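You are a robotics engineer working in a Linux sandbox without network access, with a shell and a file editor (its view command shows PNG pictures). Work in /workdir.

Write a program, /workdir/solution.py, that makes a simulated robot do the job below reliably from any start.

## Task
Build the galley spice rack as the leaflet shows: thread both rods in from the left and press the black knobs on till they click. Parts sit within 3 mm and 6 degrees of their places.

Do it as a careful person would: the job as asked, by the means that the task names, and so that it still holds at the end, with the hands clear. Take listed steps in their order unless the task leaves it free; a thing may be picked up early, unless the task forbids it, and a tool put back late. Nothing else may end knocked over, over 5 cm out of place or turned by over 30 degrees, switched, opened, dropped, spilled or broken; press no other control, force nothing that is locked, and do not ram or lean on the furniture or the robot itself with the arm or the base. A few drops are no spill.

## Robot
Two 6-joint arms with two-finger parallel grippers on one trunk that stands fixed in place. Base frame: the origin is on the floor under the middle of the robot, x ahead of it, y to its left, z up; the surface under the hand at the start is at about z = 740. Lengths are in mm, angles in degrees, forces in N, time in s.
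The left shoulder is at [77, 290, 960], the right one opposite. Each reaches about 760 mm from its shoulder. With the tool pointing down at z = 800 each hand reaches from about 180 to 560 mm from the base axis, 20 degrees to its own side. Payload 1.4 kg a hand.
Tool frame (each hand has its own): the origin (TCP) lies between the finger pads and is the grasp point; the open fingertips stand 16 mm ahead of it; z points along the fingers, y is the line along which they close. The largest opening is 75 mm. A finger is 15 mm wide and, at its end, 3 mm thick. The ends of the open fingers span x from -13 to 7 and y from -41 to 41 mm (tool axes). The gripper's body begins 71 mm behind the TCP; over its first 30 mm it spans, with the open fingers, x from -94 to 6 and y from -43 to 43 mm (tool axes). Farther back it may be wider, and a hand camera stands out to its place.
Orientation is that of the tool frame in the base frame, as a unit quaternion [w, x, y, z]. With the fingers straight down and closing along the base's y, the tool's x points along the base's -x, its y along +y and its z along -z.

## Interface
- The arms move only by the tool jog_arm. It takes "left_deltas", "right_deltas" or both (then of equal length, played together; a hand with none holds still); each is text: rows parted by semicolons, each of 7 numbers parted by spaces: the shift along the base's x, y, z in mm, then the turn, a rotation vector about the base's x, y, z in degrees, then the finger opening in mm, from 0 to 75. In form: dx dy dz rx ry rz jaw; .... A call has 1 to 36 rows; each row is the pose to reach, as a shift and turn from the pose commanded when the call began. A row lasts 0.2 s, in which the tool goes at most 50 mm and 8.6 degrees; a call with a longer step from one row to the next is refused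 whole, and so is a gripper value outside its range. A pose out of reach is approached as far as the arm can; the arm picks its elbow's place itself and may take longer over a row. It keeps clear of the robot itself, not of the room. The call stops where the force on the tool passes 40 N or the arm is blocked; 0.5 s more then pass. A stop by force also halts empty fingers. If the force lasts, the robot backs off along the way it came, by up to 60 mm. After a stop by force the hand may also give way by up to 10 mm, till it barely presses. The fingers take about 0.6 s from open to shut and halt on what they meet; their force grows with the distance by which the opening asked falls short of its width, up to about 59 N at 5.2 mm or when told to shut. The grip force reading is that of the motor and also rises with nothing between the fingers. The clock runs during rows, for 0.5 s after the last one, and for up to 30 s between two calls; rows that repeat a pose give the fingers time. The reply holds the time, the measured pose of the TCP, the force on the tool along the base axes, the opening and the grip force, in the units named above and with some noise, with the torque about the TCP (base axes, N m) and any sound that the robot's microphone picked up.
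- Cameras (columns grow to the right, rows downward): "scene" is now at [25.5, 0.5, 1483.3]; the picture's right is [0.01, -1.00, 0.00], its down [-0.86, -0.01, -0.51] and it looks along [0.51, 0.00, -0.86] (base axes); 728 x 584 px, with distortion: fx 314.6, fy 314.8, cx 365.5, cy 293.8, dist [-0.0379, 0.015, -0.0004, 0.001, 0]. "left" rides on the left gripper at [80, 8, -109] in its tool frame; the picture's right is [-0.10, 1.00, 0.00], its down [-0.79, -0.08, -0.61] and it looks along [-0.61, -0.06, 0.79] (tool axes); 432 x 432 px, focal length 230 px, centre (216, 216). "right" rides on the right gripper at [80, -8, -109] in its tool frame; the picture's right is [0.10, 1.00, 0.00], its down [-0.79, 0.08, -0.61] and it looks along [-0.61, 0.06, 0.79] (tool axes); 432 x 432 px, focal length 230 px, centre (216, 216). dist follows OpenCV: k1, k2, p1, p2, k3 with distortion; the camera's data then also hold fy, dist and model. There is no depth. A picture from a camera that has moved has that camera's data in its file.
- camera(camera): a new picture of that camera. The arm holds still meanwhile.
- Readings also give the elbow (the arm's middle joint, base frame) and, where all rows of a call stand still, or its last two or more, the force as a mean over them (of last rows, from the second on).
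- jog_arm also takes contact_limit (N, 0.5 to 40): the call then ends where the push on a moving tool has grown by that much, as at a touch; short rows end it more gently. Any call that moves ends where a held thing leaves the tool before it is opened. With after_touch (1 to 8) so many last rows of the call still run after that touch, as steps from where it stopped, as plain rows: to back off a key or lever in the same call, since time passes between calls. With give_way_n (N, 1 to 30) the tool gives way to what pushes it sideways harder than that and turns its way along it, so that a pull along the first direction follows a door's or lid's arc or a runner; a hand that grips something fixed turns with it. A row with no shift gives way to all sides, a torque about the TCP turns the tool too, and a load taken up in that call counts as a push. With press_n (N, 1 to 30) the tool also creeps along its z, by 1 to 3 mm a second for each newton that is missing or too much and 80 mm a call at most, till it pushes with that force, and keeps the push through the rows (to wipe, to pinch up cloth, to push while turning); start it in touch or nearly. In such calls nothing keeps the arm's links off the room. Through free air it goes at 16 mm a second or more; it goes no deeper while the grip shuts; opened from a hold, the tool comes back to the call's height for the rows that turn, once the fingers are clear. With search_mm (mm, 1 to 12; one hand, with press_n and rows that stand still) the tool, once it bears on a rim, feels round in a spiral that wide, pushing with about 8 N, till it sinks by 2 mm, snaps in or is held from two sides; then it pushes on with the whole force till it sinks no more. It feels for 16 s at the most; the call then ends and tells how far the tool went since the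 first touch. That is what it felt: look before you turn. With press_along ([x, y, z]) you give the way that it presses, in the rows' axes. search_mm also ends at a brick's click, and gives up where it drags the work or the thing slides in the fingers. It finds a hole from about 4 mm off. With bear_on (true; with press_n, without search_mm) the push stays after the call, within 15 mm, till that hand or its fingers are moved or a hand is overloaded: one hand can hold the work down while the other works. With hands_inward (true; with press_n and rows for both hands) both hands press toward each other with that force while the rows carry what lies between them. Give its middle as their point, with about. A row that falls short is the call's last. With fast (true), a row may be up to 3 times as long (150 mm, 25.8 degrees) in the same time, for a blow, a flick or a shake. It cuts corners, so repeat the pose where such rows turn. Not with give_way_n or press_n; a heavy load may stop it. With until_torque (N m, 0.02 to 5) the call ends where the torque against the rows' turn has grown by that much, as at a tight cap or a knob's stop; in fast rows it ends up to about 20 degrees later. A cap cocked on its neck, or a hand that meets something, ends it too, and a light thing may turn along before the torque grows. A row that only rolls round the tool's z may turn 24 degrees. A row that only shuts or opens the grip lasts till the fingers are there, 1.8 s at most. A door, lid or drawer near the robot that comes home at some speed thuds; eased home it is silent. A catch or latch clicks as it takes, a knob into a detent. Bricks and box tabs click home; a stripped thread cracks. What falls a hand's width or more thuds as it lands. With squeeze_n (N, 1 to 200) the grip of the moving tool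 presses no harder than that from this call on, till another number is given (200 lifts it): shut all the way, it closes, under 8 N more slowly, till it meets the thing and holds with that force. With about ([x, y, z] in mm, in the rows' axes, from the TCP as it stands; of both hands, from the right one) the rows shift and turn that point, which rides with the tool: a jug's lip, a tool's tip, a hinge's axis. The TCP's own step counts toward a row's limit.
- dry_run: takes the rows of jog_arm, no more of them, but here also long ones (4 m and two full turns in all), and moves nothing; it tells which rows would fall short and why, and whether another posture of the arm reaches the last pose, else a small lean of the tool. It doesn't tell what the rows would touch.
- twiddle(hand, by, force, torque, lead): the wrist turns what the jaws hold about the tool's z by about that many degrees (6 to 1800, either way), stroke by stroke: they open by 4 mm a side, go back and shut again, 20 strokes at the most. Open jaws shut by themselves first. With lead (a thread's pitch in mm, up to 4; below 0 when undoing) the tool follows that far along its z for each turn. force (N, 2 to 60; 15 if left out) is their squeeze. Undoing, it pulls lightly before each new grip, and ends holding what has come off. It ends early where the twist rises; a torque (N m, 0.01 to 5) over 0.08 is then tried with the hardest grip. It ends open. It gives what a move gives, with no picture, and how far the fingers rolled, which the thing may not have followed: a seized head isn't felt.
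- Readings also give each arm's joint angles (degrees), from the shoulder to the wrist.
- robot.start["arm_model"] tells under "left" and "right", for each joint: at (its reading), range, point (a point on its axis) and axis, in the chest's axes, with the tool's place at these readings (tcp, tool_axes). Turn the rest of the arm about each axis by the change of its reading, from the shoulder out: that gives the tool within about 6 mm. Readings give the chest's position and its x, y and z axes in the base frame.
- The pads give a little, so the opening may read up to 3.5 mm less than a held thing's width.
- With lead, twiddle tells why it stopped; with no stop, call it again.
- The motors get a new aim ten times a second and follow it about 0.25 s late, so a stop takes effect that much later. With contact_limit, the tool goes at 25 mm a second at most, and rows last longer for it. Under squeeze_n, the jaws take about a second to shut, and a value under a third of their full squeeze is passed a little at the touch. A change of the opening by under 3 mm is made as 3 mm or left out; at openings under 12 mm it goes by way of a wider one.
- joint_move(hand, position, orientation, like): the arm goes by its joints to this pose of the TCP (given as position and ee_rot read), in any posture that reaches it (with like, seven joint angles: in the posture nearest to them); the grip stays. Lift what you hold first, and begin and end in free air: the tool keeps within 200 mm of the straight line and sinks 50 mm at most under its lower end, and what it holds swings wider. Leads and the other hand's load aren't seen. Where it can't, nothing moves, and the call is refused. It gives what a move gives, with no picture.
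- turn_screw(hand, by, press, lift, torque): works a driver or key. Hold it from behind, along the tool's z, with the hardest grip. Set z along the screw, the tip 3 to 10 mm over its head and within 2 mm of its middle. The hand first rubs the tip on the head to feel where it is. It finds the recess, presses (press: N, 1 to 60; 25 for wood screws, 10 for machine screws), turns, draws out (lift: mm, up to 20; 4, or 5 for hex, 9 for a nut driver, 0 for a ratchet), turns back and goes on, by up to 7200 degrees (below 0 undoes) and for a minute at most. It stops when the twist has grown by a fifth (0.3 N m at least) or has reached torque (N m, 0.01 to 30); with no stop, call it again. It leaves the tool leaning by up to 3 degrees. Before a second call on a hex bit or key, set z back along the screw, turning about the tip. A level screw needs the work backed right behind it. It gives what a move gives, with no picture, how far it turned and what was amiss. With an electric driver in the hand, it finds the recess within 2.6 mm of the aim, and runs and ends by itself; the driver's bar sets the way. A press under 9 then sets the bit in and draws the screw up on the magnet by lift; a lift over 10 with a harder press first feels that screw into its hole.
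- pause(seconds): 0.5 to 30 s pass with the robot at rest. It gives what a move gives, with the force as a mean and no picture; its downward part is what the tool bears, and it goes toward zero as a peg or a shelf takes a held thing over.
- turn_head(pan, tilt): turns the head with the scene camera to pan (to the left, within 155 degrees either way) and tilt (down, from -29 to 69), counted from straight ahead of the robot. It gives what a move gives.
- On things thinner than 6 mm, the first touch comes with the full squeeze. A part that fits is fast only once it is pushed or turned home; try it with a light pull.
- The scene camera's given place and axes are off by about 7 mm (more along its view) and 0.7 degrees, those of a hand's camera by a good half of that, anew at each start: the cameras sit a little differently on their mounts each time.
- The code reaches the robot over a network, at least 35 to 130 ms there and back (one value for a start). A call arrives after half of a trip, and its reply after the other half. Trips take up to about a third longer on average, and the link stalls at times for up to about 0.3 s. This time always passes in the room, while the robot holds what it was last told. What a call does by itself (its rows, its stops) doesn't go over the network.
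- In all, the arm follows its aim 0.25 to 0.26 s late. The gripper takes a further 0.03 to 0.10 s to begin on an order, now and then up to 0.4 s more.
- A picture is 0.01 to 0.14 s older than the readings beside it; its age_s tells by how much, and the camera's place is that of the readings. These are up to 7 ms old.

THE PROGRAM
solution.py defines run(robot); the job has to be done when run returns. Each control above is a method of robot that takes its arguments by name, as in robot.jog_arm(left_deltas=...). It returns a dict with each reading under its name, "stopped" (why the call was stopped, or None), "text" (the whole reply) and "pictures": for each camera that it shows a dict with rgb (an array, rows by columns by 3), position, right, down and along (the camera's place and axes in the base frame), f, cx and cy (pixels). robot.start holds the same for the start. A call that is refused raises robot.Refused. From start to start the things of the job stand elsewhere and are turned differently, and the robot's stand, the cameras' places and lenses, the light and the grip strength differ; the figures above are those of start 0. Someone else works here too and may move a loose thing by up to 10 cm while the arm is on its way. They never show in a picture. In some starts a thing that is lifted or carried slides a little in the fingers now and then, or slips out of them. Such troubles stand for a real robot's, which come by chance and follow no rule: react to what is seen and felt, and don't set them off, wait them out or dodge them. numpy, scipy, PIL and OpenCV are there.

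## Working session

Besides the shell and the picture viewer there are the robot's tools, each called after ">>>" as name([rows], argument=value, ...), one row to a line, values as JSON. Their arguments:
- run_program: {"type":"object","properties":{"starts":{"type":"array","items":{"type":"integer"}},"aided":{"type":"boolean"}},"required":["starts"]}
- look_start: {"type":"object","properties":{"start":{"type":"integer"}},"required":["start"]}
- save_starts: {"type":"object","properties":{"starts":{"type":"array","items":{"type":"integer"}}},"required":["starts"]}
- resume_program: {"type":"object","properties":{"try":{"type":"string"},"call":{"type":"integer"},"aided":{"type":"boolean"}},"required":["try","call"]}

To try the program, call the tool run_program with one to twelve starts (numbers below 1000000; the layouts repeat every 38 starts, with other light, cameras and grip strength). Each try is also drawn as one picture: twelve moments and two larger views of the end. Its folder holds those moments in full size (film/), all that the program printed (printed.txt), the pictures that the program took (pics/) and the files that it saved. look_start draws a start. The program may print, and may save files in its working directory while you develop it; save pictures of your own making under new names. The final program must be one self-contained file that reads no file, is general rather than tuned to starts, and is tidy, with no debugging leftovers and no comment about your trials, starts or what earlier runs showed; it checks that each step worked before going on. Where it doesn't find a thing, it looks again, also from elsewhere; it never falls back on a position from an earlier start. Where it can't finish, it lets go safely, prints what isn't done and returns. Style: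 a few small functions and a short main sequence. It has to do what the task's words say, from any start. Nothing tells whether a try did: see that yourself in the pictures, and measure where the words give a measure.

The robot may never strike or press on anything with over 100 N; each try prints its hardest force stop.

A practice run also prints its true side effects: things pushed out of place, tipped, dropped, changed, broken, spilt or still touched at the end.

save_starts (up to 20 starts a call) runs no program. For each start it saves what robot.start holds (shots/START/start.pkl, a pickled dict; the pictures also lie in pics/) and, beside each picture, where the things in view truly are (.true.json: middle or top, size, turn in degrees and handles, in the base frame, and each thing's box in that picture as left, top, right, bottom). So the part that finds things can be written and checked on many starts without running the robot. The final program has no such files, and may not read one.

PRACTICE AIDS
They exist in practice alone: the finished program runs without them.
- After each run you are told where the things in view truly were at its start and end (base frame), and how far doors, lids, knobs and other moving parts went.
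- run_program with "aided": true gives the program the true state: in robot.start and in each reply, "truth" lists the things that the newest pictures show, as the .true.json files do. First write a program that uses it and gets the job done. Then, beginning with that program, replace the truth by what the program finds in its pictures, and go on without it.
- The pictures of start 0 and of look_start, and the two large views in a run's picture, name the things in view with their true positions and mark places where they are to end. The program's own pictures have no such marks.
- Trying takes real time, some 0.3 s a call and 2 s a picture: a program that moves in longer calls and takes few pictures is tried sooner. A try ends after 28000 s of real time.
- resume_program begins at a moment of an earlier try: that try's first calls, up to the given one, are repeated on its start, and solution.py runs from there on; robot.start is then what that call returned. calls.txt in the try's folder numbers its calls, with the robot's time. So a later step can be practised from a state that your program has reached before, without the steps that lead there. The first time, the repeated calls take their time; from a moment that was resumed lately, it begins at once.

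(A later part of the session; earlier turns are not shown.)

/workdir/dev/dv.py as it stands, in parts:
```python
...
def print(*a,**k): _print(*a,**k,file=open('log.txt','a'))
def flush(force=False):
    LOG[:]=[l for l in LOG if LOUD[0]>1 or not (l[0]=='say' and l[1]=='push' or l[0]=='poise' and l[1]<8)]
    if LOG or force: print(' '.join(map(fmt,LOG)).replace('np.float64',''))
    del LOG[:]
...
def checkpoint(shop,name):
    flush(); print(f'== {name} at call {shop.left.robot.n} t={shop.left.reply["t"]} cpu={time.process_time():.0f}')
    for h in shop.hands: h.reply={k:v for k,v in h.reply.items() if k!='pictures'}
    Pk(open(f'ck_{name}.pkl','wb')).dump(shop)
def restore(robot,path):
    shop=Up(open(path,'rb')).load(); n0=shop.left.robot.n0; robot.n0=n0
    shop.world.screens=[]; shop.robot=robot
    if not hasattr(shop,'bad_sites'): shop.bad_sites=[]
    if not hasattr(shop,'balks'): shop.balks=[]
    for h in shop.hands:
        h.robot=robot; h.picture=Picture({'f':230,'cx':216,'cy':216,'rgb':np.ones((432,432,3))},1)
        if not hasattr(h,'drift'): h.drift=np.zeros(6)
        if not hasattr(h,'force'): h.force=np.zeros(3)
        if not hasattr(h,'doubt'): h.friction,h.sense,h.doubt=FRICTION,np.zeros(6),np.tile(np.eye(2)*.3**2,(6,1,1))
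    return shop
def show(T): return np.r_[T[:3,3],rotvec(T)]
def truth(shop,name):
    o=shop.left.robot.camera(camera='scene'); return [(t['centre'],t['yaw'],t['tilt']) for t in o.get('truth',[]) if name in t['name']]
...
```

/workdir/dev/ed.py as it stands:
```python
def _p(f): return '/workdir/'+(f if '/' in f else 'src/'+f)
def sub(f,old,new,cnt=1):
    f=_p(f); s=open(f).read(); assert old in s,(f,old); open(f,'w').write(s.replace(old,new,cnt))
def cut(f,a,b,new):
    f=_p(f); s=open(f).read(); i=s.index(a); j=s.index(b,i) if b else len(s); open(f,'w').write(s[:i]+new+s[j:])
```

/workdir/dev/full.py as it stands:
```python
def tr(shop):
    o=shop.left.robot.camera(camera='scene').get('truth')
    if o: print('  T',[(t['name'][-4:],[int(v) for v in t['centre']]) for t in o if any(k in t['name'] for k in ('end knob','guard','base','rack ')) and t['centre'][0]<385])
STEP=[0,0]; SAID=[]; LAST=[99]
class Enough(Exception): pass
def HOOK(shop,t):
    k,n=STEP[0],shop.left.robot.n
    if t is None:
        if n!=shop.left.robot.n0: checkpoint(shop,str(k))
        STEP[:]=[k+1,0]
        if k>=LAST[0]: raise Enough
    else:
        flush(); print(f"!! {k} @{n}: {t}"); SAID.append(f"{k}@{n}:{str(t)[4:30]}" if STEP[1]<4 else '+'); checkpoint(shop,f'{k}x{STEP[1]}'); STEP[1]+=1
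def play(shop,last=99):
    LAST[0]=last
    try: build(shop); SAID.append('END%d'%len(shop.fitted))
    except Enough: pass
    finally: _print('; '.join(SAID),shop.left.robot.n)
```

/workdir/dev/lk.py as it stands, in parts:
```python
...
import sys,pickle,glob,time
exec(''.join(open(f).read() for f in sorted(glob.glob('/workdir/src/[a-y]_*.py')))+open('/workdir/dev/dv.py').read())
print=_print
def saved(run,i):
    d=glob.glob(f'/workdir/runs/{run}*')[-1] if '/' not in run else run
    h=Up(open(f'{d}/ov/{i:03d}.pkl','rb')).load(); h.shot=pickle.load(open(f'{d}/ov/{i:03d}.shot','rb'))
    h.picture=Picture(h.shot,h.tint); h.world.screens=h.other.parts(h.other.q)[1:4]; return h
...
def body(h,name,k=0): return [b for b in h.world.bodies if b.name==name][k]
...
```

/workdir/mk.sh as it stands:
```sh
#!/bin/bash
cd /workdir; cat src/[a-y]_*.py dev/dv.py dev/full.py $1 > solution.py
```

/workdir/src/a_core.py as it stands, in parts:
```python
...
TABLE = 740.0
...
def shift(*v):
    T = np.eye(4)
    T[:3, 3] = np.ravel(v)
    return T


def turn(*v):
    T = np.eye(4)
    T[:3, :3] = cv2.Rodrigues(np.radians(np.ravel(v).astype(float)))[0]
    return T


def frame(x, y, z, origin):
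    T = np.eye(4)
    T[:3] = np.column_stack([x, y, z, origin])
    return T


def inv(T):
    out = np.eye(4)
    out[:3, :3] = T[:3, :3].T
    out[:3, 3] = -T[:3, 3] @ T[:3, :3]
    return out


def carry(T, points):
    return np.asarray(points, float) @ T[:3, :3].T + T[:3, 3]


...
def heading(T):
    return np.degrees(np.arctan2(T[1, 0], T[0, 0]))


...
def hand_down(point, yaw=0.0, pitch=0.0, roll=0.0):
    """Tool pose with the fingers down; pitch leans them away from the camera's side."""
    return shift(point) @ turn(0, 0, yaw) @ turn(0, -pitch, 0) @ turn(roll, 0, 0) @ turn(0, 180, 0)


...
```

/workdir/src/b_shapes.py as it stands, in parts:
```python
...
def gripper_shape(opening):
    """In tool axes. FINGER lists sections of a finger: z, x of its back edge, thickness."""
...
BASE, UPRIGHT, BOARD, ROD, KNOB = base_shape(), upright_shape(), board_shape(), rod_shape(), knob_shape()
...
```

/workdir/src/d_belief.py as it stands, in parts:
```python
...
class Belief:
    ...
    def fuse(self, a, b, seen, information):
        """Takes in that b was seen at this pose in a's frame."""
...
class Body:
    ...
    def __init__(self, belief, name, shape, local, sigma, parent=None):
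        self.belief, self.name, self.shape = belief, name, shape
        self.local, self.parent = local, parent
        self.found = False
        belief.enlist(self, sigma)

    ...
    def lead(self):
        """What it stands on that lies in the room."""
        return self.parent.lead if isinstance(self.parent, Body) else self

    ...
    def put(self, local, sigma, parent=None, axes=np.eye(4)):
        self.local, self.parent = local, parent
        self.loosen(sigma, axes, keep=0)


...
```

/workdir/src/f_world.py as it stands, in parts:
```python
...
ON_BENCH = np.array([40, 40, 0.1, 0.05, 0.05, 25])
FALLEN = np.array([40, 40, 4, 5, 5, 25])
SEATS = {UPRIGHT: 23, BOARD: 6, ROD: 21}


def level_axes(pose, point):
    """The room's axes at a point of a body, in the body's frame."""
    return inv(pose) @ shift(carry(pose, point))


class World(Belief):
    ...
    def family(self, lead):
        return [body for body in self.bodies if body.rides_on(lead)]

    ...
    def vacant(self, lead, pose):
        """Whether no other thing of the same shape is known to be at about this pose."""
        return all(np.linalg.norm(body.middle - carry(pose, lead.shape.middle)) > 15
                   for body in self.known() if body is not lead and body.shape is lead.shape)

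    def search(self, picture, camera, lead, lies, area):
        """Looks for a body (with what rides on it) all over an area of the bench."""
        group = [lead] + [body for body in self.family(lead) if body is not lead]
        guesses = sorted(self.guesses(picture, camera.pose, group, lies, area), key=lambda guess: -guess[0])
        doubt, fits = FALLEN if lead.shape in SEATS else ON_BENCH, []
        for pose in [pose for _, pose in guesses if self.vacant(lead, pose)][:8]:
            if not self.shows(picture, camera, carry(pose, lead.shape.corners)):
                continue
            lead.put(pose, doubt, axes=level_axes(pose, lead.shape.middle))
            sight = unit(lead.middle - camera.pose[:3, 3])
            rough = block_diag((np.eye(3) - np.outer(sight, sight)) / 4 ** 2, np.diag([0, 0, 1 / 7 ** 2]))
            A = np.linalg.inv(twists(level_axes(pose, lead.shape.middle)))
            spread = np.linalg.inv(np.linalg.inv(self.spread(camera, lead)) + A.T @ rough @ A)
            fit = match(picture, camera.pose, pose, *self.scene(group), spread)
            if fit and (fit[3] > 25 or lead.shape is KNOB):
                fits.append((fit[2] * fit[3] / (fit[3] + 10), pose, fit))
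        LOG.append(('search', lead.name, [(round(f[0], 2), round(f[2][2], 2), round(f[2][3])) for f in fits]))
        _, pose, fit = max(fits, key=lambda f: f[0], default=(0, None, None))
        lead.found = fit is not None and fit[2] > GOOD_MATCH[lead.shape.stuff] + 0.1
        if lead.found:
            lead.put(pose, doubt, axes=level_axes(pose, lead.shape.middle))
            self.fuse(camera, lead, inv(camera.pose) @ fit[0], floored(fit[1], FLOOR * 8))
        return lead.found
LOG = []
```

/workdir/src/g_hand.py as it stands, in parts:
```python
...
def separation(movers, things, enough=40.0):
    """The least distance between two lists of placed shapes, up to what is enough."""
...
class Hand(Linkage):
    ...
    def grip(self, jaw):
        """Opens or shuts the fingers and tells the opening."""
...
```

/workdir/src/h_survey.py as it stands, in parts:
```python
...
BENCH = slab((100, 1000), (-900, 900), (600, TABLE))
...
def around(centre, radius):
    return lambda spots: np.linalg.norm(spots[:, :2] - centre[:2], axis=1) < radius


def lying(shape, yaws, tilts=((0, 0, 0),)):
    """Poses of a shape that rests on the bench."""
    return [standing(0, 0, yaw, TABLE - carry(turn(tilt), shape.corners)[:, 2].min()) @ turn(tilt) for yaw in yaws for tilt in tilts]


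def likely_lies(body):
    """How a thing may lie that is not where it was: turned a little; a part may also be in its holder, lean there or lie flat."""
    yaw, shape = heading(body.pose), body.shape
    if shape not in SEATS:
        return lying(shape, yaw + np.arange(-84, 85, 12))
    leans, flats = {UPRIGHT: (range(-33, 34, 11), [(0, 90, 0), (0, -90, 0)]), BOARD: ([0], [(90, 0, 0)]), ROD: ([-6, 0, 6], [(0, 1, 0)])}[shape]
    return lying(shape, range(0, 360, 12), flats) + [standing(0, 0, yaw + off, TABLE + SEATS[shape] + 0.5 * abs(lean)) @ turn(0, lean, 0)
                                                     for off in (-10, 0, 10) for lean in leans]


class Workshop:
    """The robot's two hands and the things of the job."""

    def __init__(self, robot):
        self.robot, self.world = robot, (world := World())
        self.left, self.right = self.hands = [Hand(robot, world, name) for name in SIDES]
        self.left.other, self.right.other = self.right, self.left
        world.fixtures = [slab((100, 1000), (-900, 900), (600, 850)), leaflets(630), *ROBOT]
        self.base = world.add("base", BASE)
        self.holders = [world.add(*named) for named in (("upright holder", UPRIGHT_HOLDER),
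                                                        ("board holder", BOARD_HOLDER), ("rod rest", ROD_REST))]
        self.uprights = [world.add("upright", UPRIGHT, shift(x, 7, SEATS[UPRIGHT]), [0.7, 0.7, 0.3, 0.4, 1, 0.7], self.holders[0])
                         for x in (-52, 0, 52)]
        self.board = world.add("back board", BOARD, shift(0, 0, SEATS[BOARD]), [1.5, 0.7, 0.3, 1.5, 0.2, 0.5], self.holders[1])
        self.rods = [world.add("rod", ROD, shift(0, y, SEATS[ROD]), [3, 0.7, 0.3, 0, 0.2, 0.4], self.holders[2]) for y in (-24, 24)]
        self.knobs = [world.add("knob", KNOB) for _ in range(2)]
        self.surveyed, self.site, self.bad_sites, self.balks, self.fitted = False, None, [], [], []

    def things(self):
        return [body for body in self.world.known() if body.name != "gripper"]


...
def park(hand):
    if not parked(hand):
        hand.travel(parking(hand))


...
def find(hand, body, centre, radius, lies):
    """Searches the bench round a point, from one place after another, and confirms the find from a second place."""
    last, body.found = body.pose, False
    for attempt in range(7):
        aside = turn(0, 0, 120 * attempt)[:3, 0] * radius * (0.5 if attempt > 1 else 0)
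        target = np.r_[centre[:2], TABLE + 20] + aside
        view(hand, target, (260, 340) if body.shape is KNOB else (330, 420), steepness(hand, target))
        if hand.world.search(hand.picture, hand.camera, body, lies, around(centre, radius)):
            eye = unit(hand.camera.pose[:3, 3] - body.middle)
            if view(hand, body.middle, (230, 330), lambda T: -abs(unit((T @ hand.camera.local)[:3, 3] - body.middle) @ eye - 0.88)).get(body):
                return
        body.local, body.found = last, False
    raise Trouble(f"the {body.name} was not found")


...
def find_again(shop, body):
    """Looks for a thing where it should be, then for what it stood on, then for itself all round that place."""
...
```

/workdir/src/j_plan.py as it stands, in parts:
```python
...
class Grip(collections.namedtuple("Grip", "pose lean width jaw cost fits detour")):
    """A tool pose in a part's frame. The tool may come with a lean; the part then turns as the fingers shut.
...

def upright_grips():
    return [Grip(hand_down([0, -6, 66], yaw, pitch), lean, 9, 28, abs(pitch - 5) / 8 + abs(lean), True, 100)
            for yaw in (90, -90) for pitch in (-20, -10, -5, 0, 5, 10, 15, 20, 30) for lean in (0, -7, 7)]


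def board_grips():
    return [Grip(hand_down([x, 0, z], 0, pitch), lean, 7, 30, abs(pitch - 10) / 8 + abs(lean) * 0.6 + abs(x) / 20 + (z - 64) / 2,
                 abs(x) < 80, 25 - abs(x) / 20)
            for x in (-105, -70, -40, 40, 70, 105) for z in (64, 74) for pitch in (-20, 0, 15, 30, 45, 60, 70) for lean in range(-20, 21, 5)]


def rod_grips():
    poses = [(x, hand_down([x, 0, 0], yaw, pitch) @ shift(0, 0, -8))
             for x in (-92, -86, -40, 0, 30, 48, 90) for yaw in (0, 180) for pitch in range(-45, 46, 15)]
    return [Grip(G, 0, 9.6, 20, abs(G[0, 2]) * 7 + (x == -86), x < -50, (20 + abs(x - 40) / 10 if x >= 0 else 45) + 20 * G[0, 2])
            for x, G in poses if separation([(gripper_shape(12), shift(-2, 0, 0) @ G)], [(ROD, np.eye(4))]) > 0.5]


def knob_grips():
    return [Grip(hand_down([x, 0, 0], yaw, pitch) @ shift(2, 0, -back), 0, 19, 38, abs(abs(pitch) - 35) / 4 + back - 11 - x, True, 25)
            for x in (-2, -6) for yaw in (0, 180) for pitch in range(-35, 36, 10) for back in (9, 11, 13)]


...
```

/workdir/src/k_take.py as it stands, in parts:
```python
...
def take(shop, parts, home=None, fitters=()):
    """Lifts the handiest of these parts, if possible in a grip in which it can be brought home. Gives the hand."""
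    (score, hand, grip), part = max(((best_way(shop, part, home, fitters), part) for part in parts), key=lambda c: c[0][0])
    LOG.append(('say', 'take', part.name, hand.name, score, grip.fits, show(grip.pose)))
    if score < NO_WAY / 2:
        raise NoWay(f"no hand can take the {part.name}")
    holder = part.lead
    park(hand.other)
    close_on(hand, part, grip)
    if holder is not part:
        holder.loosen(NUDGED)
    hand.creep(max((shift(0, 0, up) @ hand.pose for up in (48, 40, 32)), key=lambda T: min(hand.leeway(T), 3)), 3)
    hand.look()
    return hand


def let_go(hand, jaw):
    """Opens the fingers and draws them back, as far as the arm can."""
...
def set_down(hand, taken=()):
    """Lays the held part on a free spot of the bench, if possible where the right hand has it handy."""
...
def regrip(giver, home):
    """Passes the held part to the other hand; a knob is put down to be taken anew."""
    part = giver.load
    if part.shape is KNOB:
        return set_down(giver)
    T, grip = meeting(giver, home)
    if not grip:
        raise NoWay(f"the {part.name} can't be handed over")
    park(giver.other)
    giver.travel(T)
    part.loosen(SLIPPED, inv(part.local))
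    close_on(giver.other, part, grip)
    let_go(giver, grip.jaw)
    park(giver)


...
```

View /workdir/pics/m.png

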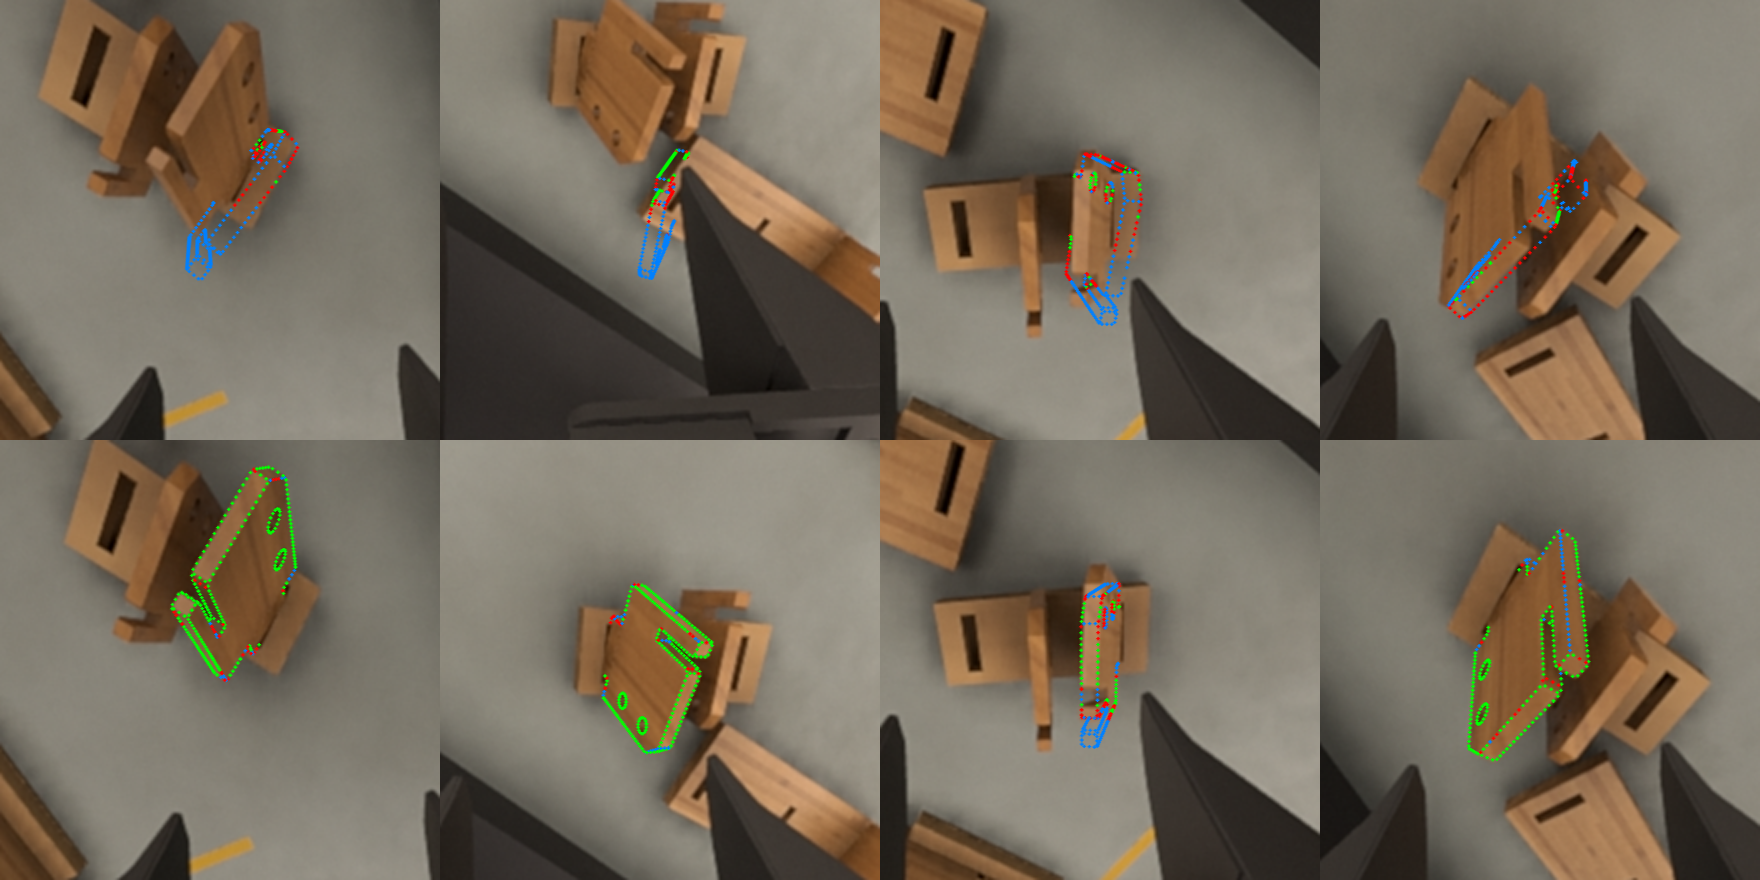

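```bash
cd /workdir && python3 - <<'E'
exec(open('dev/ed.py').read())
cut('f_world.py','    def search(','            if not self.shows','''    def search(self, picture, camera, lead, lies, area, hunches=()):
        """Looks for a body (with what rides on it) all over an area of the bench, and near some likely poses."""
        group = [lead] + [body for body in self.family(lead) if body is not lead]
        guesses = sorted(self.guesses(picture, camera.pose, group, lies, area), key=lambda guess: -guess[0])
        fits = []
        for pose, doubt in [(pose, ON_BENCH) for _, pose in guesses[:8]] + [(pose, FALLEN) for pose in hunches]:
''')
sub('f_world.py','''            if fit and (fit[3] > 25 or lead.shape is KNOB):
                fits.append((fit[2] * fit[3] / (fit[3] + 10), pose, fit))
''','''            if fit and (fit[3] > 25 or lead.shape is KNOB) and self.vacant(lead, fit[0]):
                fits.append((fit[2] * fit[3] / (fit[3] + 10), doubt, fit))
''')
sub('f_world.py','''        _, pose, fit = max(fits, key=lambda f: f[0], default=(0, None, None))''','''        _, doubt, fit = max(fits, key=lambda f: f[0], default=(0, None, None))''')
sub('f_world.py','''            lead.put(pose, doubt, axes=level_axes(pose, lead.shape.middle))
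            self.fuse(camera''','''            pose = fit[0] if doubt is FALLEN else levelled(fit[0])
            lead.put(pose, doubt, axes=level_axes(pose, lead.shape.middle))
            self.fuse(camera''')
# keep the guess as the prior
sub('f_world.py','''            pose = fit[0] if doubt is FALLEN else levelled(fit[0])
''','')
sub('f_world.py','(fit[3] + 10), doubt, fit))','(fit[3] + 10), fit, pose, doubt))')
sub('f_world.py','_, doubt, fit = max(fits, key=lambda f: f[0], default=(0, None, None))','_, fit, pose, doubt = max(fits, key=lambda f: f[0], default=[None] * 4)')
sub('f_world.py','round(f[2][2], 2), round(f[2][3])) for f in fits]','round(f[1][2], 2), round(f[1][3])) for f in sorted(fits, key=lambda f: -f[0])]')
sub('f_world.py','''FALLEN = np.array([40, 40, 4, 5, 5, 25])
SEATS = {UPRIGHT: 23, BOARD: 6, ROD: 21}
''','''FALLEN = np.array([15, 15, 5, 6, 6, 8])
''')
sub('h_survey.py','SEATS[UPRIGHT]','23'); sub('h_survey.py','SEATS[BOARD]','6'); sub('h_survey.py','SEATS[ROD]','21')
cut('h_survey.py','def likely_lies','class Workshop','''def likely_lies(body):
    """How a thing may lie on the bench that is not where it was: turned a little, or, a part from a holder, fallen flat."""
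    flat = {UPRIGHT: [(0, 90, 0), (0, -90, 0)], BOARD: [(90, 0, 0)], ROD: [(0, 1, 0)]}
    if body.shape in flat:
        return lying(body.shape, range(0, 360, 12), flat[body.shape])
    return lying(body.shape, heading(body.pose) + np.arange(-84, 85, 12))


def hunches(body):
    """A part may have dropped back into its holder or be about where it was last; an upright may lean there."""
    holder, seat = body.seat
    tilts = itertools.product((-15, 0, 15), range(-30, 31, 15), [0]) if body.shape is UPRIGHT else [(0, 0, 0)]
    return [shift(0, 0, np.linalg.norm(tilt) / 2) @ T @ turn(tilt) for tilt in tilts for T in (holder.pose @ seat, body.pose)] if holder else []


''')
sub('h_survey.py','''    last, body.found = body.pose, False
''','''    last, likely, body.found = body.pose, hunches(body), False
''')
sub('h_survey.py','lies, around(centre, radius))','lies, around(centre, radius), likely)')
sub('d_belief.py','''        self.local, self.parent = local, parent
        self.found = False''','''        self.local, self.parent, self.seat = local, parent, (parent, local)
        self.found = False''')
sub('dev/dv.py','''    for h in shop.hands:
        h.robot=robot''','''    for b,s in zip([*shop.uprights,shop.board,*shop.rods],[(0,shift(x,7,23)) for x in (-52,0,52)]+[(1,shift(0,0,6))]+[(2,shift(0,y,21)) for y in (-24,24)]): b.seat=(shop.holders[s[0]],s[1])
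    for b in [shop.base,*shop.holders,*shop.knobs]: b.seat=(None,None)
    for h in shop.hands:
        h.robot=robot''')
E
cat > dev/q4.py <<'E'
exec(open('/workdir/dev/lk.py').read())
def go(run,i,name,k,P,seat):
    h=saved(run,i); b=body(h,name,k); b.found=False; b.parent=None; b.local=P; b.seat=(body(h,seat[0]),seat[1])
    t=time.process_time(); del LOG[:]
    ok=h.world.search(h.picture,h.camera,b,likely_lies(b),around(b.middle,170),hunches(b))
    print(run,i,ok,show(inv(b.seat[0].pose)@b.pose).round(),LOG[-1][2][:4],round(time.process_time()-t))
h=saved('069_start53',188); P=body(h,'upright',0).pose
for i in (188,192,199,202,253,261,264): go('069_start53',i,'upright',0,P,('upright holder',shift(-52,7,23)))
h=saved('069_start34',274); P=body(h,'back board').pose
for i in (274,277,288): go('069_start34',i,'back board',0,P,('board holder',shift(0,0,6)))
E
python3 dev/q4.py 2>&1 | sed 's/np.float64//g'
```

```text
069_start53 188 True [-48.   7.  35.  18.  14.  -2.] [((0.75), (0.82), 115), ((0.75), (0.81), 117), ((0.75), (0.81), 118), ((0.73), (0.79), 121)] 3
069_start53 192 True [-49.  11.  35.  18.  13.  -2.] [((0.74), (0.82), 90), ((0.73), (0.81), 92), ((0.71), (0.78), 98), ((0.45), (0.5), 105)] 3
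069_start53 199 True [-49.   7.  36.  17.  14.  -2.] [((0.67), (0.78), 62), ((0.34), (0.39), 63), ((0.34), (0.38), 92), ((0.32), (0.36), 100)] 3
069_start53 202 True [-48.   8.  36.  18.  13.  -2.] [((0.7), (0.76), 131), ((0.7), (0.75), 135), ((0.7), (0.75), 137), ((0.65), (0.7), 131)] 3
069_start53 253 True [-52.   8.  23.  -0.  -0.   0.] [((0.74), (0.8), 113), ((0.74), (0.8), 112), ((0.73), (0.8), 114), ((0.73), (0.8), 114)] 3
069_start53 261 True [-52.   8.  23.   0.  -0.   0.] [((0.65), (0.75), 68), ((0.65), (0.75), 66), ((0.35), (0.4), 68), ((0.34), (0.39), 75)] 3
069_start53 264 True [-53.   9.  28.  -1.   1.   0.] [((0.62), (0.78), 38), ((0.61), (0.78), 38), ((0.61), (0.77), 39), ((0.52), (0.64), 40)] 3
069_start34 274 True [-8.  0.  4. -0.  0.  5.] [((0.75), (0.79), 155), ((0.55), (0.58), 204), ((0.38), (0.44), 61), ((0.33), (0.38), 70)] 2
069_start34 277 True [-5.  1.  4. -0.  0. -0.] [((0.67), (0.71), 205), ((0.29), (0.31), 111), ((0.28), (0.31), 121), ((0.21), (0.23), 122)] 2
069_start34 288 True [-7.  1.  2. -1.  0. -0.] [((0.77), (0.81), 170), ((0.44), (0.46), 212), ((0.29), (0.33), 71), ((0.28), (0.32), 71)] 2
```

```bash
cd /workdir && python3 - <<'E'
exec(open('dev/ed.py').read())
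cut('j_plan.py','def upright_grips','def board_grips','''def upright_grips():
    """By its faces from the top, or, when it lies flat, across its tenon."""
    by_faces = [Grip(hand_down([0, -6, 66], yaw, pitch), lean, 9, 28, abs(pitch - 5) / 8 + abs(lean), True, 100)
                for yaw in (90, -90) for pitch in (-20, -10, -5, 0, 5, 10, 15, 20, 30) for lean in (0, -7, 7)]
    return by_faces + [Grip(frame(EZ, side * EY, -side * EX, [13.8 * side, -6, -9.8]), 0, 40, 54, 0, False, 100) for side in (-1, 1)]


''')
cut('j_plan.py','def rod_grips','def knob_grips','''def rod_grips():
    """Next to its head for threading. The fingertips stay farther back when it lies on the bench."""
    poses = [(x, back, hand_down([x, 0, 0], yaw, pitch) @ shift(0, 0, -back)) for x in (-92, -86, -40, 0, 30, 48, 90)
             for yaw in (0, 180) for back, pitch in [(11.5, 0), (12.5, -15), (12.5, 15)] + [(8, pitch) for pitch in range(-45, 46, 15)]]
    return [Grip(G, 0, 9.6, 20, abs(G[0, 2]) * 7 + (x == -86) + 5 * (back - 8), x < -50,
                 (20 + abs(x - 40) / 10 if x >= 0 else 45) + 20 * G[0, 2])
            for x, back, G in poses if separation([(gripper_shape(12), shift(-2, 0, 0) @ G)], [(ROD, np.eye(4))]) > 0.5]


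''')
E
cat > dev/e20.py <<'E'
# drop tests: lay a part on the bench, forget it, go on
def main(robot):
    LOUD[:]=[0]; shop=restore(robot,CK)
    hand=take(shop,[p for p in PARTS(shop) if p not in shop.fitted][:1]); part=hand.load
    set_down(hand); park(hand); flush(); print('laid',show(part.pose),truth(shop,''.join(NAME)))
    part.found=False; find_again(shop,part); flush(); print('found',show(part.pose),part.middle)
    play(shop,LASTK); tr(shop)
CK='/workdir/runs/069_start13/ck_2.pkl'; PARTS=lambda s:s.uprights; NAME='rack upright'; LASTK=3
E
./mk.sh dev/e20.py; grep "^== " runs/069_start13/log.txt; python3 -c "
import numpy as np
EX,EY,EZ=np.eye(3)
for s in (-1,1): print(np.linalg.det(np.column_stack([EZ,s*EY,-s*EX])))"
```

```text
== 0 at call 80 t=174.5 cpu=23
== 1 at call 139 t=319.3 cpu=42
== 2x0 at call 160 t=366.7 cpu=49
== 2 at call 179 t=413.7 cpu=55
== 3 at call 205 t=465.8 cpu=61
== 4 at call 254 t=577.1 cpu=66
== 5 at call 325 t=725.3 cpu=80
== 6 at call 334 t=750.5 cpu=83
== 7 at call 402 t=905.4 cpu=98
== 8 at call 412 t=934.6 cpu=101
== 9 at call 462 t=1036.6 cpu=112
== 10 at call 510 t=1141.4 cpu=120
1.0
1.0
```

>>> resume_program(try="069_start13", call=179, aided=true)

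```text
start 13: the program crashed; ended at 420 s after 4 calls; force stops 0; side effects: none; picture: runs/071_start13/film.png
truly, at the start (base frame, mm): spice rack base middle [328.0, -41.0, 749.0], turned 45.0 degrees; rack upright middle [429.0, 242.0, 797.0], turned -108.0 degrees; rack upright middle [414.0, 192.0, 797.0], turned -108.0 degrees; rack upright middle [398.0, 143.0, 797.0], turned -108.0 degrees; rack back board middle [591.0, 97.0, 788.0], turned -68.0 degrees; guard rail rod middle [552.0, -188.0, 761.0], turned -116.0 degrees; guard rail rod middle [595.0, -209.0, 761.0], turned -116.0 degrees; rail end knob middle [463.0, -237.0, 750.0], turned 71.0 degrees; rail end knob middle [456.0, -298.0, 750.0], turned 110.0 degrees; battery gauge middle [430.0, 390.0, 759.0], turned -90.0 degrees; rail rest middle [575.0, -196.0, 751.0], turned -116.0 degrees; switch panel middle [470.0, 585.0, 765.0], turned -90.0 degrees; charging outlet middle [515.0, 400.0, 760.0], turned -90.0 degrees; power outlet middle [515.0, 330.0, 760.0], turned -90.0 degrees; upright holder middle [407.0, 194.0, 751.0], turned -108.0 degrees; dimmer unit middle [590.0, 400.0, 762.0], turned -90.0 degrees
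truly, at the end (base frame, mm): spice rack base middle [334.0, -29.0, 749.0], turned -92.0 degrees; rack upright middle [331.0, -129.0, 792.0], turned -92.0 degrees; rack upright middle [336.0, -29.0, 792.0], turned -92.0 degrees; rack upright middle [398.0, 143.0, 797.0], turned -107.0 degrees; rack back board middle [591.0, 97.0, 788.0], turned -68.0 degrees; guard rail rod middle [552.0, -188.0, 761.0], turned -116.0 degrees; guard rail rod middle [595.0, -209.0, 761.0], turned -116.0 degrees; rail end knob middle [463.0, -237.0, 750.0], turned 71.0 degrees; rail end knob middle [456.0, -298.0, 750.0], turned 110.0 degrees; upright holder middle [407.0, 194.0, 751.0], turned -107.0 degrees; back board holder middle [591.0, 97.0, 752.0], turned -68.0 degrees; power outlet middle [515.0, 330.0, 760.0], turned -90.0 degrees; battery gauge middle [430.0, 390.0, 759.0], turned -90.0 degrees; dimmer knob middle [590.0, 330.0, 750.0], turned -90.0 degrees; charging outlet middle [515.0, 400.0, 760.0], turned -90.0 degrees; dimmer unit middle [590.0, 400.0, 762.0], turned -90.0 degrees
ges/numpy/_core/fromnumeric.py", line 3710, in round
    return _wrapfunc(a, 'round', decimals=decimals, out=out)
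    return _wrapit(obj, method, *args, **kwds)
    result = getattr(arr, method)(*args, **kwds)
numpy._core._exceptions._UFuncOutputCastingError: Cannot cast ufunc 'multiply' output from dtype('float64') to dtype('bool') with casting rule 'same_kind'

During handling of the above exception, another exception occurred:

Traceback (most recent call last):
  File "solution.py", line 2293, in run
    finally: flush(); robot.save()
             ~~~~~^^
  File "solution.py", line 2256, in flush
    if LOG or force: print(' '.join(map(fmt,LOG)).replace('np.float64',''))
                           ~~~~~~~~^^^^^^^^^^^^^^
  File "solution.py", line 2249, in fmt
    if l[0]=='say': return '['+' '.join(str(np.round(x,2)) if not isinstance(x,str) else x for x in l[1:])+']'
                               ~~~~~~~~^^^^^^^^^^^^^^^^^^^^^^^^^^^^^^^^^^^^^^^^^^^^^^^^^^^^^^^^^^^^^^^^^^^
  File "solution.py", line 2249, in <genexpr>
    if l[0]=='say': return '['+' '.join(str(np.round(x,2)) if not isinstance(x,str) else x for x in l[1:])+']'
                                            ~~~~~~~~^^^^^
numpy._core._exceptions._UFuncOutputCastingError: Cannot cast ufunc 'multiply' output from dtype('float64') to dtype('bool') with casting rule 'same_kind'
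```

```bash
cd /workdir && sed -i 's/score, grip.fits, show/score, int(grip.fits), show/' src/k_take.py && ./mk.sh dev/e20.py
```

```text
(no output)
```

>>> resume_program(try="069_start13", call=179, aided=true)

```text
start 13: the program ran to its end; ended at 435 s after 12 calls; force stops 0; side effects: sr upright3 is still touched; picture: runs/072_start13/film.png
truly, at the start (base frame, mm): spice rack base middle [328.0, -41.0, 749.0], turned 45.0 degrees; rack upright middle [429.0, 242.0, 797.0], turned -108.0 degrees; rack upright middle [414.0, 192.0, 797.0], turned -108.0 degrees; rack upright middle [398.0, 143.0, 797.0], turned -108.0 degrees; rack back board middle [591.0, 97.0, 788.0], turned -68.0 degrees; guard rail rod middle [552.0, -188.0, 761.0], turned -116.0 degrees; guard rail rod middle [595.0, -209.0, 761.0], turned -116.0 degrees; rail end knob middle [463.0, -237.0, 750.0], turned 71.0 degrees; rail end knob middle [456.0, -298.0, 750.0], turned 110.0 degrees; battery gauge middle [430.0, 390.0, 759.0], turned -90.0 degrees; rail rest middle [575.0, -196.0, 751.0], turned -116.0 degrees; switch panel middle [470.0, 585.0, 765.0], turned -90.0 degrees; charging outlet middle [515.0, 400.0, 760.0], turned -90.0 degrees; power outlet middle [515.0, 330.0, 760.0], turned -90.0 degrees; upright holder middle [407.0, 194.0, 751.0], turned -108.0 degrees; dimmer unit middle [590.0, 400.0, 762.0], turned -90.0 degrees
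truly, at the end (base frame, mm): spice rack base middle [334.0, -29.0, 749.0], turned -92.0 degrees; rack upright middle [331.0, -129.0, 792.0], turned -92.0 degrees; rack upright middle [336.0, -29.0, 792.0], turned -92.0 degrees; rack upright middle [395.0, 144.0, 842.0], turned -107.0 degrees; rack back board middle [591.0, 97.0, 788.0], turned -68.0 degrees; guard rail rod middle [552.0, -188.0, 761.0], turned -116.0 degrees; guard rail rod middle [595.0, -209.0, 761.0], turned -116.0 degrees; rail end knob middle [463.0, -237.0, 750.0], turned 71.0 degrees; rail end knob middle [456.0, -298.0, 750.0], turned 110.0 degrees; upright holder middle [407.0, 194.0, 751.0], turned -108.0 degrees; back board holder middle [591.0, 97.0, 752.0], turned -68.0 degrees; power outlet middle [515.0, 330.0, 760.0], turned -90.0 degrees; battery gauge middle [430.0, 390.0, 759.0], turned -90.0 degrees; dimmer knob middle [590.0, 330.0, 750.0], turned -90.0 degrees; charging outlet middle [515.0, 400.0, 760.0], turned -90.0 degrees; dimmer unit middle [590.0, 400.0, 762.0], turned -90.0 degrees
); flush(); print('laid',show(part.pose),truth(shop,''.join(NAME)))
    ~~~~~~~~^^^^^^
  File "solution.py", line 1743, in set_down
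    hand.travel(shift(0, 0, 40) @ P @ G)
    ~~~~~~~~~~~^^^^^^^^^^^^^^^^^^^^^^^^^
  File "solution.py", line 1138, in travel
    path = next(filter(self.permitted, itertools.islice(self.routes(self.angles(T)), 6)), None)
                                                                    ~~~~~~~~~~~^^^
  File "solution.py", line 1015, in angles
    raise NoWay(f"a pose is beyond the {self.name} arm's reach")
<run_path>.NoWay: a pose is beyond the left arm's reach
```

```bash
cd /workdir && cut -c1-300 runs/072_start13/log.txt | head -40
```

```text
[take upright left -66.7 0 [   0.     -6.     66.   -124.72  124.72    5.45]]
Traceback (most recent call last):
  File "solution.py", line 2291, in run
    try: main(robot)
         ~~~~^^^^^^^
  File "solution.py", line 2317, in main
    set_down(hand); park(hand); flush(); print('laid',show(part.pose),truth(shop,''.join(NAME)))
    ~~~~~~~~^^^^^^
  File "solution.py", line 1743, in set_down
    hand.travel(shift(0, 0, 40) @ P @ G)
    ~~~~~~~~~~~^^^^^^^^^^^^^^^^^^^^^^^^^
  File "solution.py", line 1138, in travel
    path = next(filter(self.permitted, itertools.islice(self.routes(self.angles(T)), 6)), None)
                                                                    ~~~~~~~~~~~^^^
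  File "solution.py", line 1015, in angles
    raise NoWay(f"a pose is beyond the {self.name} arm's reach")
<run_path>.NoWay: a pose is beyond the left arm's reach
```

```bash
cd /workdir && python3 - <<'E'
exec(open('dev/ed.py').read())
sub('dev/dv.py','''    return shop
def show''','''    if shop.surveyed: shop.world.fixtures[0]=BENCH
    return shop
def show''')
E
./mk.sh dev/e20.py
```

```text
(no output)
```

>>> resume_program(try="069_start13", call=179, aided=true)

```text
start 13: the program ran to its end; ended at 657 s after 110 calls; force stops 0; side effects: none; picture: runs/073_start13/film.png
truly, at the start (base frame, mm): spice rack base middle [328.0, -41.0, 749.0], turned 45.0 degrees; rack upright middle [429.0, 242.0, 797.0], turned -108.0 degrees; rack upright middle [414.0, 192.0, 797.0], turned -108.0 degrees; rack upright middle [398.0, 143.0, 797.0], turned -108.0 degrees; rack back board middle [591.0, 97.0, 788.0], turned -68.0 degrees; guard rail rod middle [552.0, -188.0, 761.0], turned -116.0 degrees; guard rail rod middle [595.0, -209.0, 761.0], turned -116.0 degrees; rail end knob middle [463.0, -237.0, 750.0], turned 71.0 degrees; rail end knob middle [456.0, -298.0, 750.0], turned 110.0 degrees; battery gauge middle [430.0, 390.0, 759.0], turned -90.0 degrees; rail rest middle [575.0, -196.0, 751.0], turned -116.0 degrees; switch panel middle [470.0, 585.0, 765.0], turned -90.0 degrees; charging outlet middle [515.0, 400.0, 760.0], turned -90.0 degrees; power outlet middle [515.0, 330.0, 760.0], turned -90.0 degrees; upright holder middle [407.0, 194.0, 751.0], turned -108.0 degrees; dimmer unit middle [590.0, 400.0, 762.0], turned -90.0 degrees
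truly, at the end (base frame, mm): spice rack base middle [332.0, -30.0, 749.0], turned -91.0 degrees; rack upright middle [331.0, -129.0, 792.0], turned -91.0 degrees; rack upright middle [334.0, -29.0, 792.0], turned -91.0 degrees; rack upright middle [335.0, 70.0, 792.0], turned -92.0 degrees; rack back board middle [591.0, 97.0, 788.0], turned -68.0 degrees; guard rail rod middle [552.0, -188.0, 761.0], turned -116.0 degrees; guard rail rod middle [595.0, -209.0, 761.0], turned -116.0 degrees; rail end knob middle [463.0, -237.0, 750.0], turned 71.0 degrees; upright holder middle [407.0, 194.0, 751.0], turned -108.0 degrees; back board holder middle [591.0, 97.0, 752.0], turned -68.0 degrees; rail rest middle [575.0, -196.0, 751.0], turned -116.0 degrees; power outlet middle [515.0, 330.0, 760.0], turned -90.0 degrees; battery gauge middle [430.0, 390.0, 759.0], turned -90.0 degrees; dimmer knob middle [590.0, 330.0, 750.0], turned -90.0 degrees; charging outlet middle [515.0, 400.0, 760.0], turned -90.0 degrees; dimmer unit middle [590.0, 400.0, 762.0], turned -90.0 degrees
3@243:right arm was stopped on i; 3@258:upright doesn't go into it; 3@269:upright doesn't go into it 288
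```

```bash
cd /workdir && cut -c1-300 runs/073_start13/log.txt | head -40
```

```text
[take upright left -66.7 0 [   0.     -6.     66.   -124.72  124.72    5.45]]
laid [ 340.93 -309.47  754.55  -43.72   36.56   97.26] [([331.0, -129.0, 792.0], -92.0, 0), ([336.0, -29.0, 792.0], -92.0, 0), ([341.0, -278.0, 744.0], 13.0, 90)]
    search upright[((0.7), (0.8), 73), ((0.7), (0.79), 73), ((0.7), (0.79), 73), ((0.67), (0.76), 74)]
found [ 344.73 -309.41  744.5   -81.06   60.83   81.06] [ 335.09 -276.28  744.5 ]
== 0 at call 211 t=489.7 cpu=7
== 1 at call 211 t=489.7 cpu=7
== 2 at call 211 t=489.7 cpu=7
[take upright right -74.19 0 [-13.8   -6.    -9.8  127.28   0.   127.28]]
[regrip -1000.0]
   STOP 243 jog_arm stopped in row 8 (right hand): the held thing left the tool; the commanded pose is now the measured one
!! 3 @243: the right arm was stopped on its way
== 3x0 at call 243 t=558.5 cpu=11
[doubt 1.13]
[doubt 0.54] [poise 9 [-5.9  0.6 -2.1]] [at [ 7.   0.9 17. ] [ 7.2 -5.5  0.3]] [at [ -1.4 -10.2  16.5] [ 4.1 -0.7 -0.2]] [at [ 4.7 -7.3 39. ] [ 2.1  1.2 -0.3]]
!! 3 @258: the upright doesn't go into its slot
== 3x1 at call 258 t=595.2 cpu=15
[doubt 0.79]
[doubt 0.49] [at [-0.8 -0.6 13.9] [ 5.1 -6.4 -0. ]] [at [-3.8 -4.3 15.8] [ 3.6 -2.2 -0.3]] [at [-0.8  0.4 38.9] [ 0.6 -0.4 -0.1]]
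!! 3 @269: the upright doesn't go into its slot
== 3x2 at call 269 t=619.1 cpu=19
[doubt 0.81]
[doubt 0.48] [at [ 2.2  1.6 15.2] [ 5.2  6.6 -0.1]] [at [ 1.6 -2.5 11.2] [3.8 3.3 0.6]] [at [ 1.  -2.8 -0.2] [-0.1  0.   0.9]]
[seated [ 0.09  0.18 -0.11 -0.05 -0.12 -0.45]]
== 3 at call 288 t=655.8 cpu=25
  T [('base', [332, -30, 749]), ('ight', [331, -129, 792]), ('ight', [334, -29, 792]), ('ight', [335, 70, 792])]
```

```bash
cd /workdir && python3 - <<'E'
exec(open('dev/ed.py').read())
sub('k_take.py','    let_go(giver, grip.jaw)\n','    let_go(giver, max(grip.jaw, giver.hold_grip.jaw))\n')
sub('dev/e20.py',"ck_2.pkl'; PARTS=lambda s:s.uprights; NAME='rack upright'; LASTK=3","ck_6.pkl'; PARTS=lambda s:s.rods; NAME='rail rod'; LASTK=7")
E
./mk.sh dev/e20.py
```

```text
(no output)
```

>>> resume_program(try="069_start13", call=334, aided=true)

```text
start 13: the program ran to its end; ended at 1043 s after 125 calls; force stops 0; side effects: none; picture: runs/074_start13/film.png
truly, at the start (base frame, mm): spice rack base middle [328.0, -41.0, 749.0], turned 45.0 degrees; rack upright middle [429.0, 242.0, 797.0], turned -108.0 degrees; rack upright middle [414.0, 192.0, 797.0], turned -108.0 degrees; rack upright middle [398.0, 143.0, 797.0], turned -108.0 degrees; rack back board middle [591.0, 97.0, 788.0], turned -68.0 degrees; guard rail rod middle [552.0, -188.0, 761.0], turned -116.0 degrees; guard rail rod middle [595.0, -209.0, 761.0], turned -116.0 degrees; rail end knob middle [463.0, -237.0, 750.0], turned 71.0 degrees; rail end knob middle [456.0, -298.0, 750.0], turned 110.0 degrees; battery gauge middle [430.0, 390.0, 759.0], turned -90.0 degrees; rail rest middle [575.0, -196.0, 751.0], turned -116.0 degrees; switch panel middle [470.0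, 585.0, 765.0], turned -90.0 degrees; charging outlet middle [515.0, 400.0, 760.0], turned -90.0 degrees; power outlet middle [515.0, 330.0, 760.0], turned -90.0 degrees; upright holder middle [407.0, 194.0, 751.0], turned -108.0 degrees; dimmer unit middle [590.0, 400.0, 762.0], turned -90.0 degrees
truly, at the end (base frame, mm): spice rack base middle [298.0, -43.0, 749.0], turned -90.0 degrees; rack upright middle [299.0, -143.0, 792.0], turned -90.0 degrees; rack upright middle [300.0, -43.0, 792.0], turned -90.0 degrees; rack upright middle [300.0, 57.0, 792.0], turned -90.0 degrees; rack back board middle [327.0, -43.0, 801.0], turned -91.0 degrees; guard rail rod middle [272.0, -45.0, 785.0], turned 179.0 degrees; guard rail rod middle [410.0, -180.0, 747.0], turned 3.0 degrees; rail end knob middle [463.0, -237.0, 750.0], turned 71.0 degrees; rail end knob middle [456.0, -298.0, 750.0], turned 110.0 degrees; battery gauge middle [430.0, 390.0, 759.0], turned -90.0 degrees; upright holder middle [406.0, 194.0, 751.0], turned -108.0 degrees; charging outlet middle [515.0, 400.0, 760.0], turned -90.0 degrees; power outlet middle [515.0, 330.0, 760.0], turned -90.0 degrees; switch panel middle [470.0, 585.0, 765.0], turned -90.0 degrees; dimmer unit middle [590.0, 400.0, 762.0], turned -90.0 degrees; dimmer knob middle [590.0, 330.0, 750.0], turned -90.0 degrees
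7@366:and can take the rod; 7@368:and can take the rod; 7@368:and can take the rod; 7@388:and can take the rod; +; +; +; +; +; +; +; +; +; + 458
```

```bash
cd /workdir && cut -c1-300 runs/074_start13/log.txt | grep -v "^== [0-6] " | head -30
```

```text
[take rod right 20.06 0 [  35.66   -0.      5.66 -166.3     0.     68.88]]
laid [ 410.   -180.    748.92    0.      0.    -90.  ] [([306.0, -35.0, 785.0], 179.0, 90), ([410.0, -180.0, 747.0], 3.0, 91)]
    search rod[((0.74), (0.82), 95), ((0.64), (0.71), 98), ((0.63), (0.69), 94)]
found [ 401.86 -179.83  741.13    0.28    0.63  -89.48] [ 401.86 -179.83  741.13]
[take rod left -999.58 1 [  90.   -0.    8. -180.    0.    0.]]
!! 7 @366: no hand can take the rod
== 7x0 at call 366 t=823.6 cpu=11
[take rod right -999.38 1 [-92.   0.   8.   0. 180.   0.]]
!! 7 @368: no hand can take the rod
== 7x1 at call 368 t=830.8 cpu=14
[take rod right -999.39 1 [ 90.   0.   8.   0. 180.   0.]]
!! 7 @368: no hand can take the rod
== 7x2 at call 368 t=830.8 cpu=16
[slide 4 4 right [ 99.93  -5.14 100.  ] [327.5  -31.82 740.01   0.     0.   -90.92] [310.  -60.  742.   -0.   -0.  -97.5]]
[poise 9 [-2.6 -4.6 -1.2]]
[take rod right -999.23 1 [ 90.   0.   8.   0. 180.   0.]]
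!! 7 @388: no hand can take the rod
== 7x3 at call 388 t=873.1 cpu=27
[take rod right -999.4 1 [ -0.   0.   8.   0. 180.   0.]]
!! 7 @390: no hand can take the rod
== 7x4 at call 390 t=882.9 cpu=30
[take rod right -999.51 1 [ 30.   0.   8.   0. 180.   0.]]
!! 7 @390: no hand can take the rod
== 7x5 at call 390 t=882.9 cpu=32
[slide 4 4 right [ 99.9   -5.13 100.  ] [315.27 -51.88 740.02  -0.    -0.   -97.92] [300. -80. 742.   0.   0. -90.]]
[take rod right -999.45 1 [ 30.   0.   8.   0. 180.   0.]]
!! 7 @411: no hand can take the rod
== 7x6 at call 411 t=926.6 cpu=43
[take rod right -999.39 1 [  30.   -0.    8. -180.    0.    0.]]
!! 7 @413: no hand can take the rod
```

```bash
cd /workdir && python3 - <<'E'
exec(open('dev/ed.py').read())
cut('h_survey.py','def hunches','class Workshop','''def hunches(body):
    """A part may have dropped back into its holder or be about where it was last, off the bench; an upright may lean there."""
    holder, seat = body.seat
    places = [T for T in (holder.pose @ seat, body.pose) if T[2, 3] > TABLE + 12 or body.shape is BOARD] if holder else []
    tilts = itertools.product((-15, 0, 15), range(-30, 31, 15), [0]) if body.shape is UPRIGHT else [(0, 0, 0)]
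    return [shift(0, 0, np.linalg.norm(tilt) / 2) @ T @ turn(tilt) for tilt in tilts for T in places]


''')
sub('h_survey.py','if T[2, 3] > TABLE + 12 or body.shape is BOARD]','if carry(T, body.shape.middle)[2] > TABLE + 12]')
E
./mk.sh dev/e20.py
```

```text
(no output)
```

>>> resume_program(try="069_start13", call=334, aided=true)

```text
start 13: the program ran to its end; ended at 3520 s after 1495 calls; force stops 0; side effects: sr rail2 is still touched; picture: runs/075_start13/film.png
truly, at the start (base frame, mm): spice rack base middle [328.0, -41.0, 749.0], turned 45.0 degrees; rack upright middle [429.0, 242.0, 797.0], turned -108.0 degrees; rack upright middle [414.0, 192.0, 797.0], turned -108.0 degrees; rack upright middle [398.0, 143.0, 797.0], turned -108.0 degrees; rack back board middle [591.0, 97.0, 788.0], turned -68.0 degrees; guard rail rod middle [552.0, -188.0, 761.0], turned -116.0 degrees; guard rail rod middle [595.0, -209.0, 761.0], turned -116.0 degrees; rail end knob middle [463.0, -237.0, 750.0], turned 71.0 degrees; rail end knob middle [456.0, -298.0, 750.0], turned 110.0 degrees; battery gauge middle [430.0, 390.0, 759.0], turned -90.0 degrees; rail rest middle [575.0, -196.0, 751.0], turned -116.0 degrees; switch panel middle [470.0, 585.0, 765.0], turned -90.0 degrees; charging outlet middle [515.0, 400.0, 760.0], turned -90.0 degrees; power outlet middle [515.0, 330.0, 760.0], turned -90.0 degrees; upright holder middle [407.0, 194.0, 751.0], turned -108.0 degrees; dimmer unit middle [590.0, 400.0, 762.0], turned -90.0 degrees
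truly, at the end (base frame, mm): spice rack base middle [339.0, -132.0, 749.0], turned -73.0 degrees; rack upright middle [370.0, -227.0, 792.0], turned -73.0 degrees; rack upright middle [339.0, -132.0, 792.0], turned -73.0 degrees; rack upright middle [310.0, -37.0, 793.0], turned -73.0 degrees; rack back board middle [366.0, -124.0, 801.0], turned -73.0 degrees; guard rail rod middle [314.0, -143.0, 785.0], turned -162.0 degrees; guard rail rod middle [252.0, 73.0, 815.0], turned 16.0 degrees; rail end knob middle [463.0, -237.0, 750.0], turned 71.0 degrees; rail end knob middle [456.0, -298.0, 750.0], turned 110.0 degrees; upright holder middle [406.0, 194.0, 751.0], turned -108.0 degrees; rail rest middle [574.0, -196.0, 751.0], turned -116.0 degrees; battery gauge middle [430.0, 390.0, 759.0], turned -90.0 degrees; power outlet middle [515.0, 330.0, 760.0], turned -90.0 degrees; charging outlet middle [515.0, 400.0, 760.0], turned -90.0 degrees; back board holder middle [590.0, 96.0, 752.0], turned -68.0 degrees; dimmer knob middle [590.0, 330.0, 750.0], turned -90.0 degrees
7@438:rod misses a hole; 7@488:rod misses a hole; 7@517:rod misses a hole; 7@545:rod misses a hole; +; +; +; +; +; +; +; +; +; + 1828
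```

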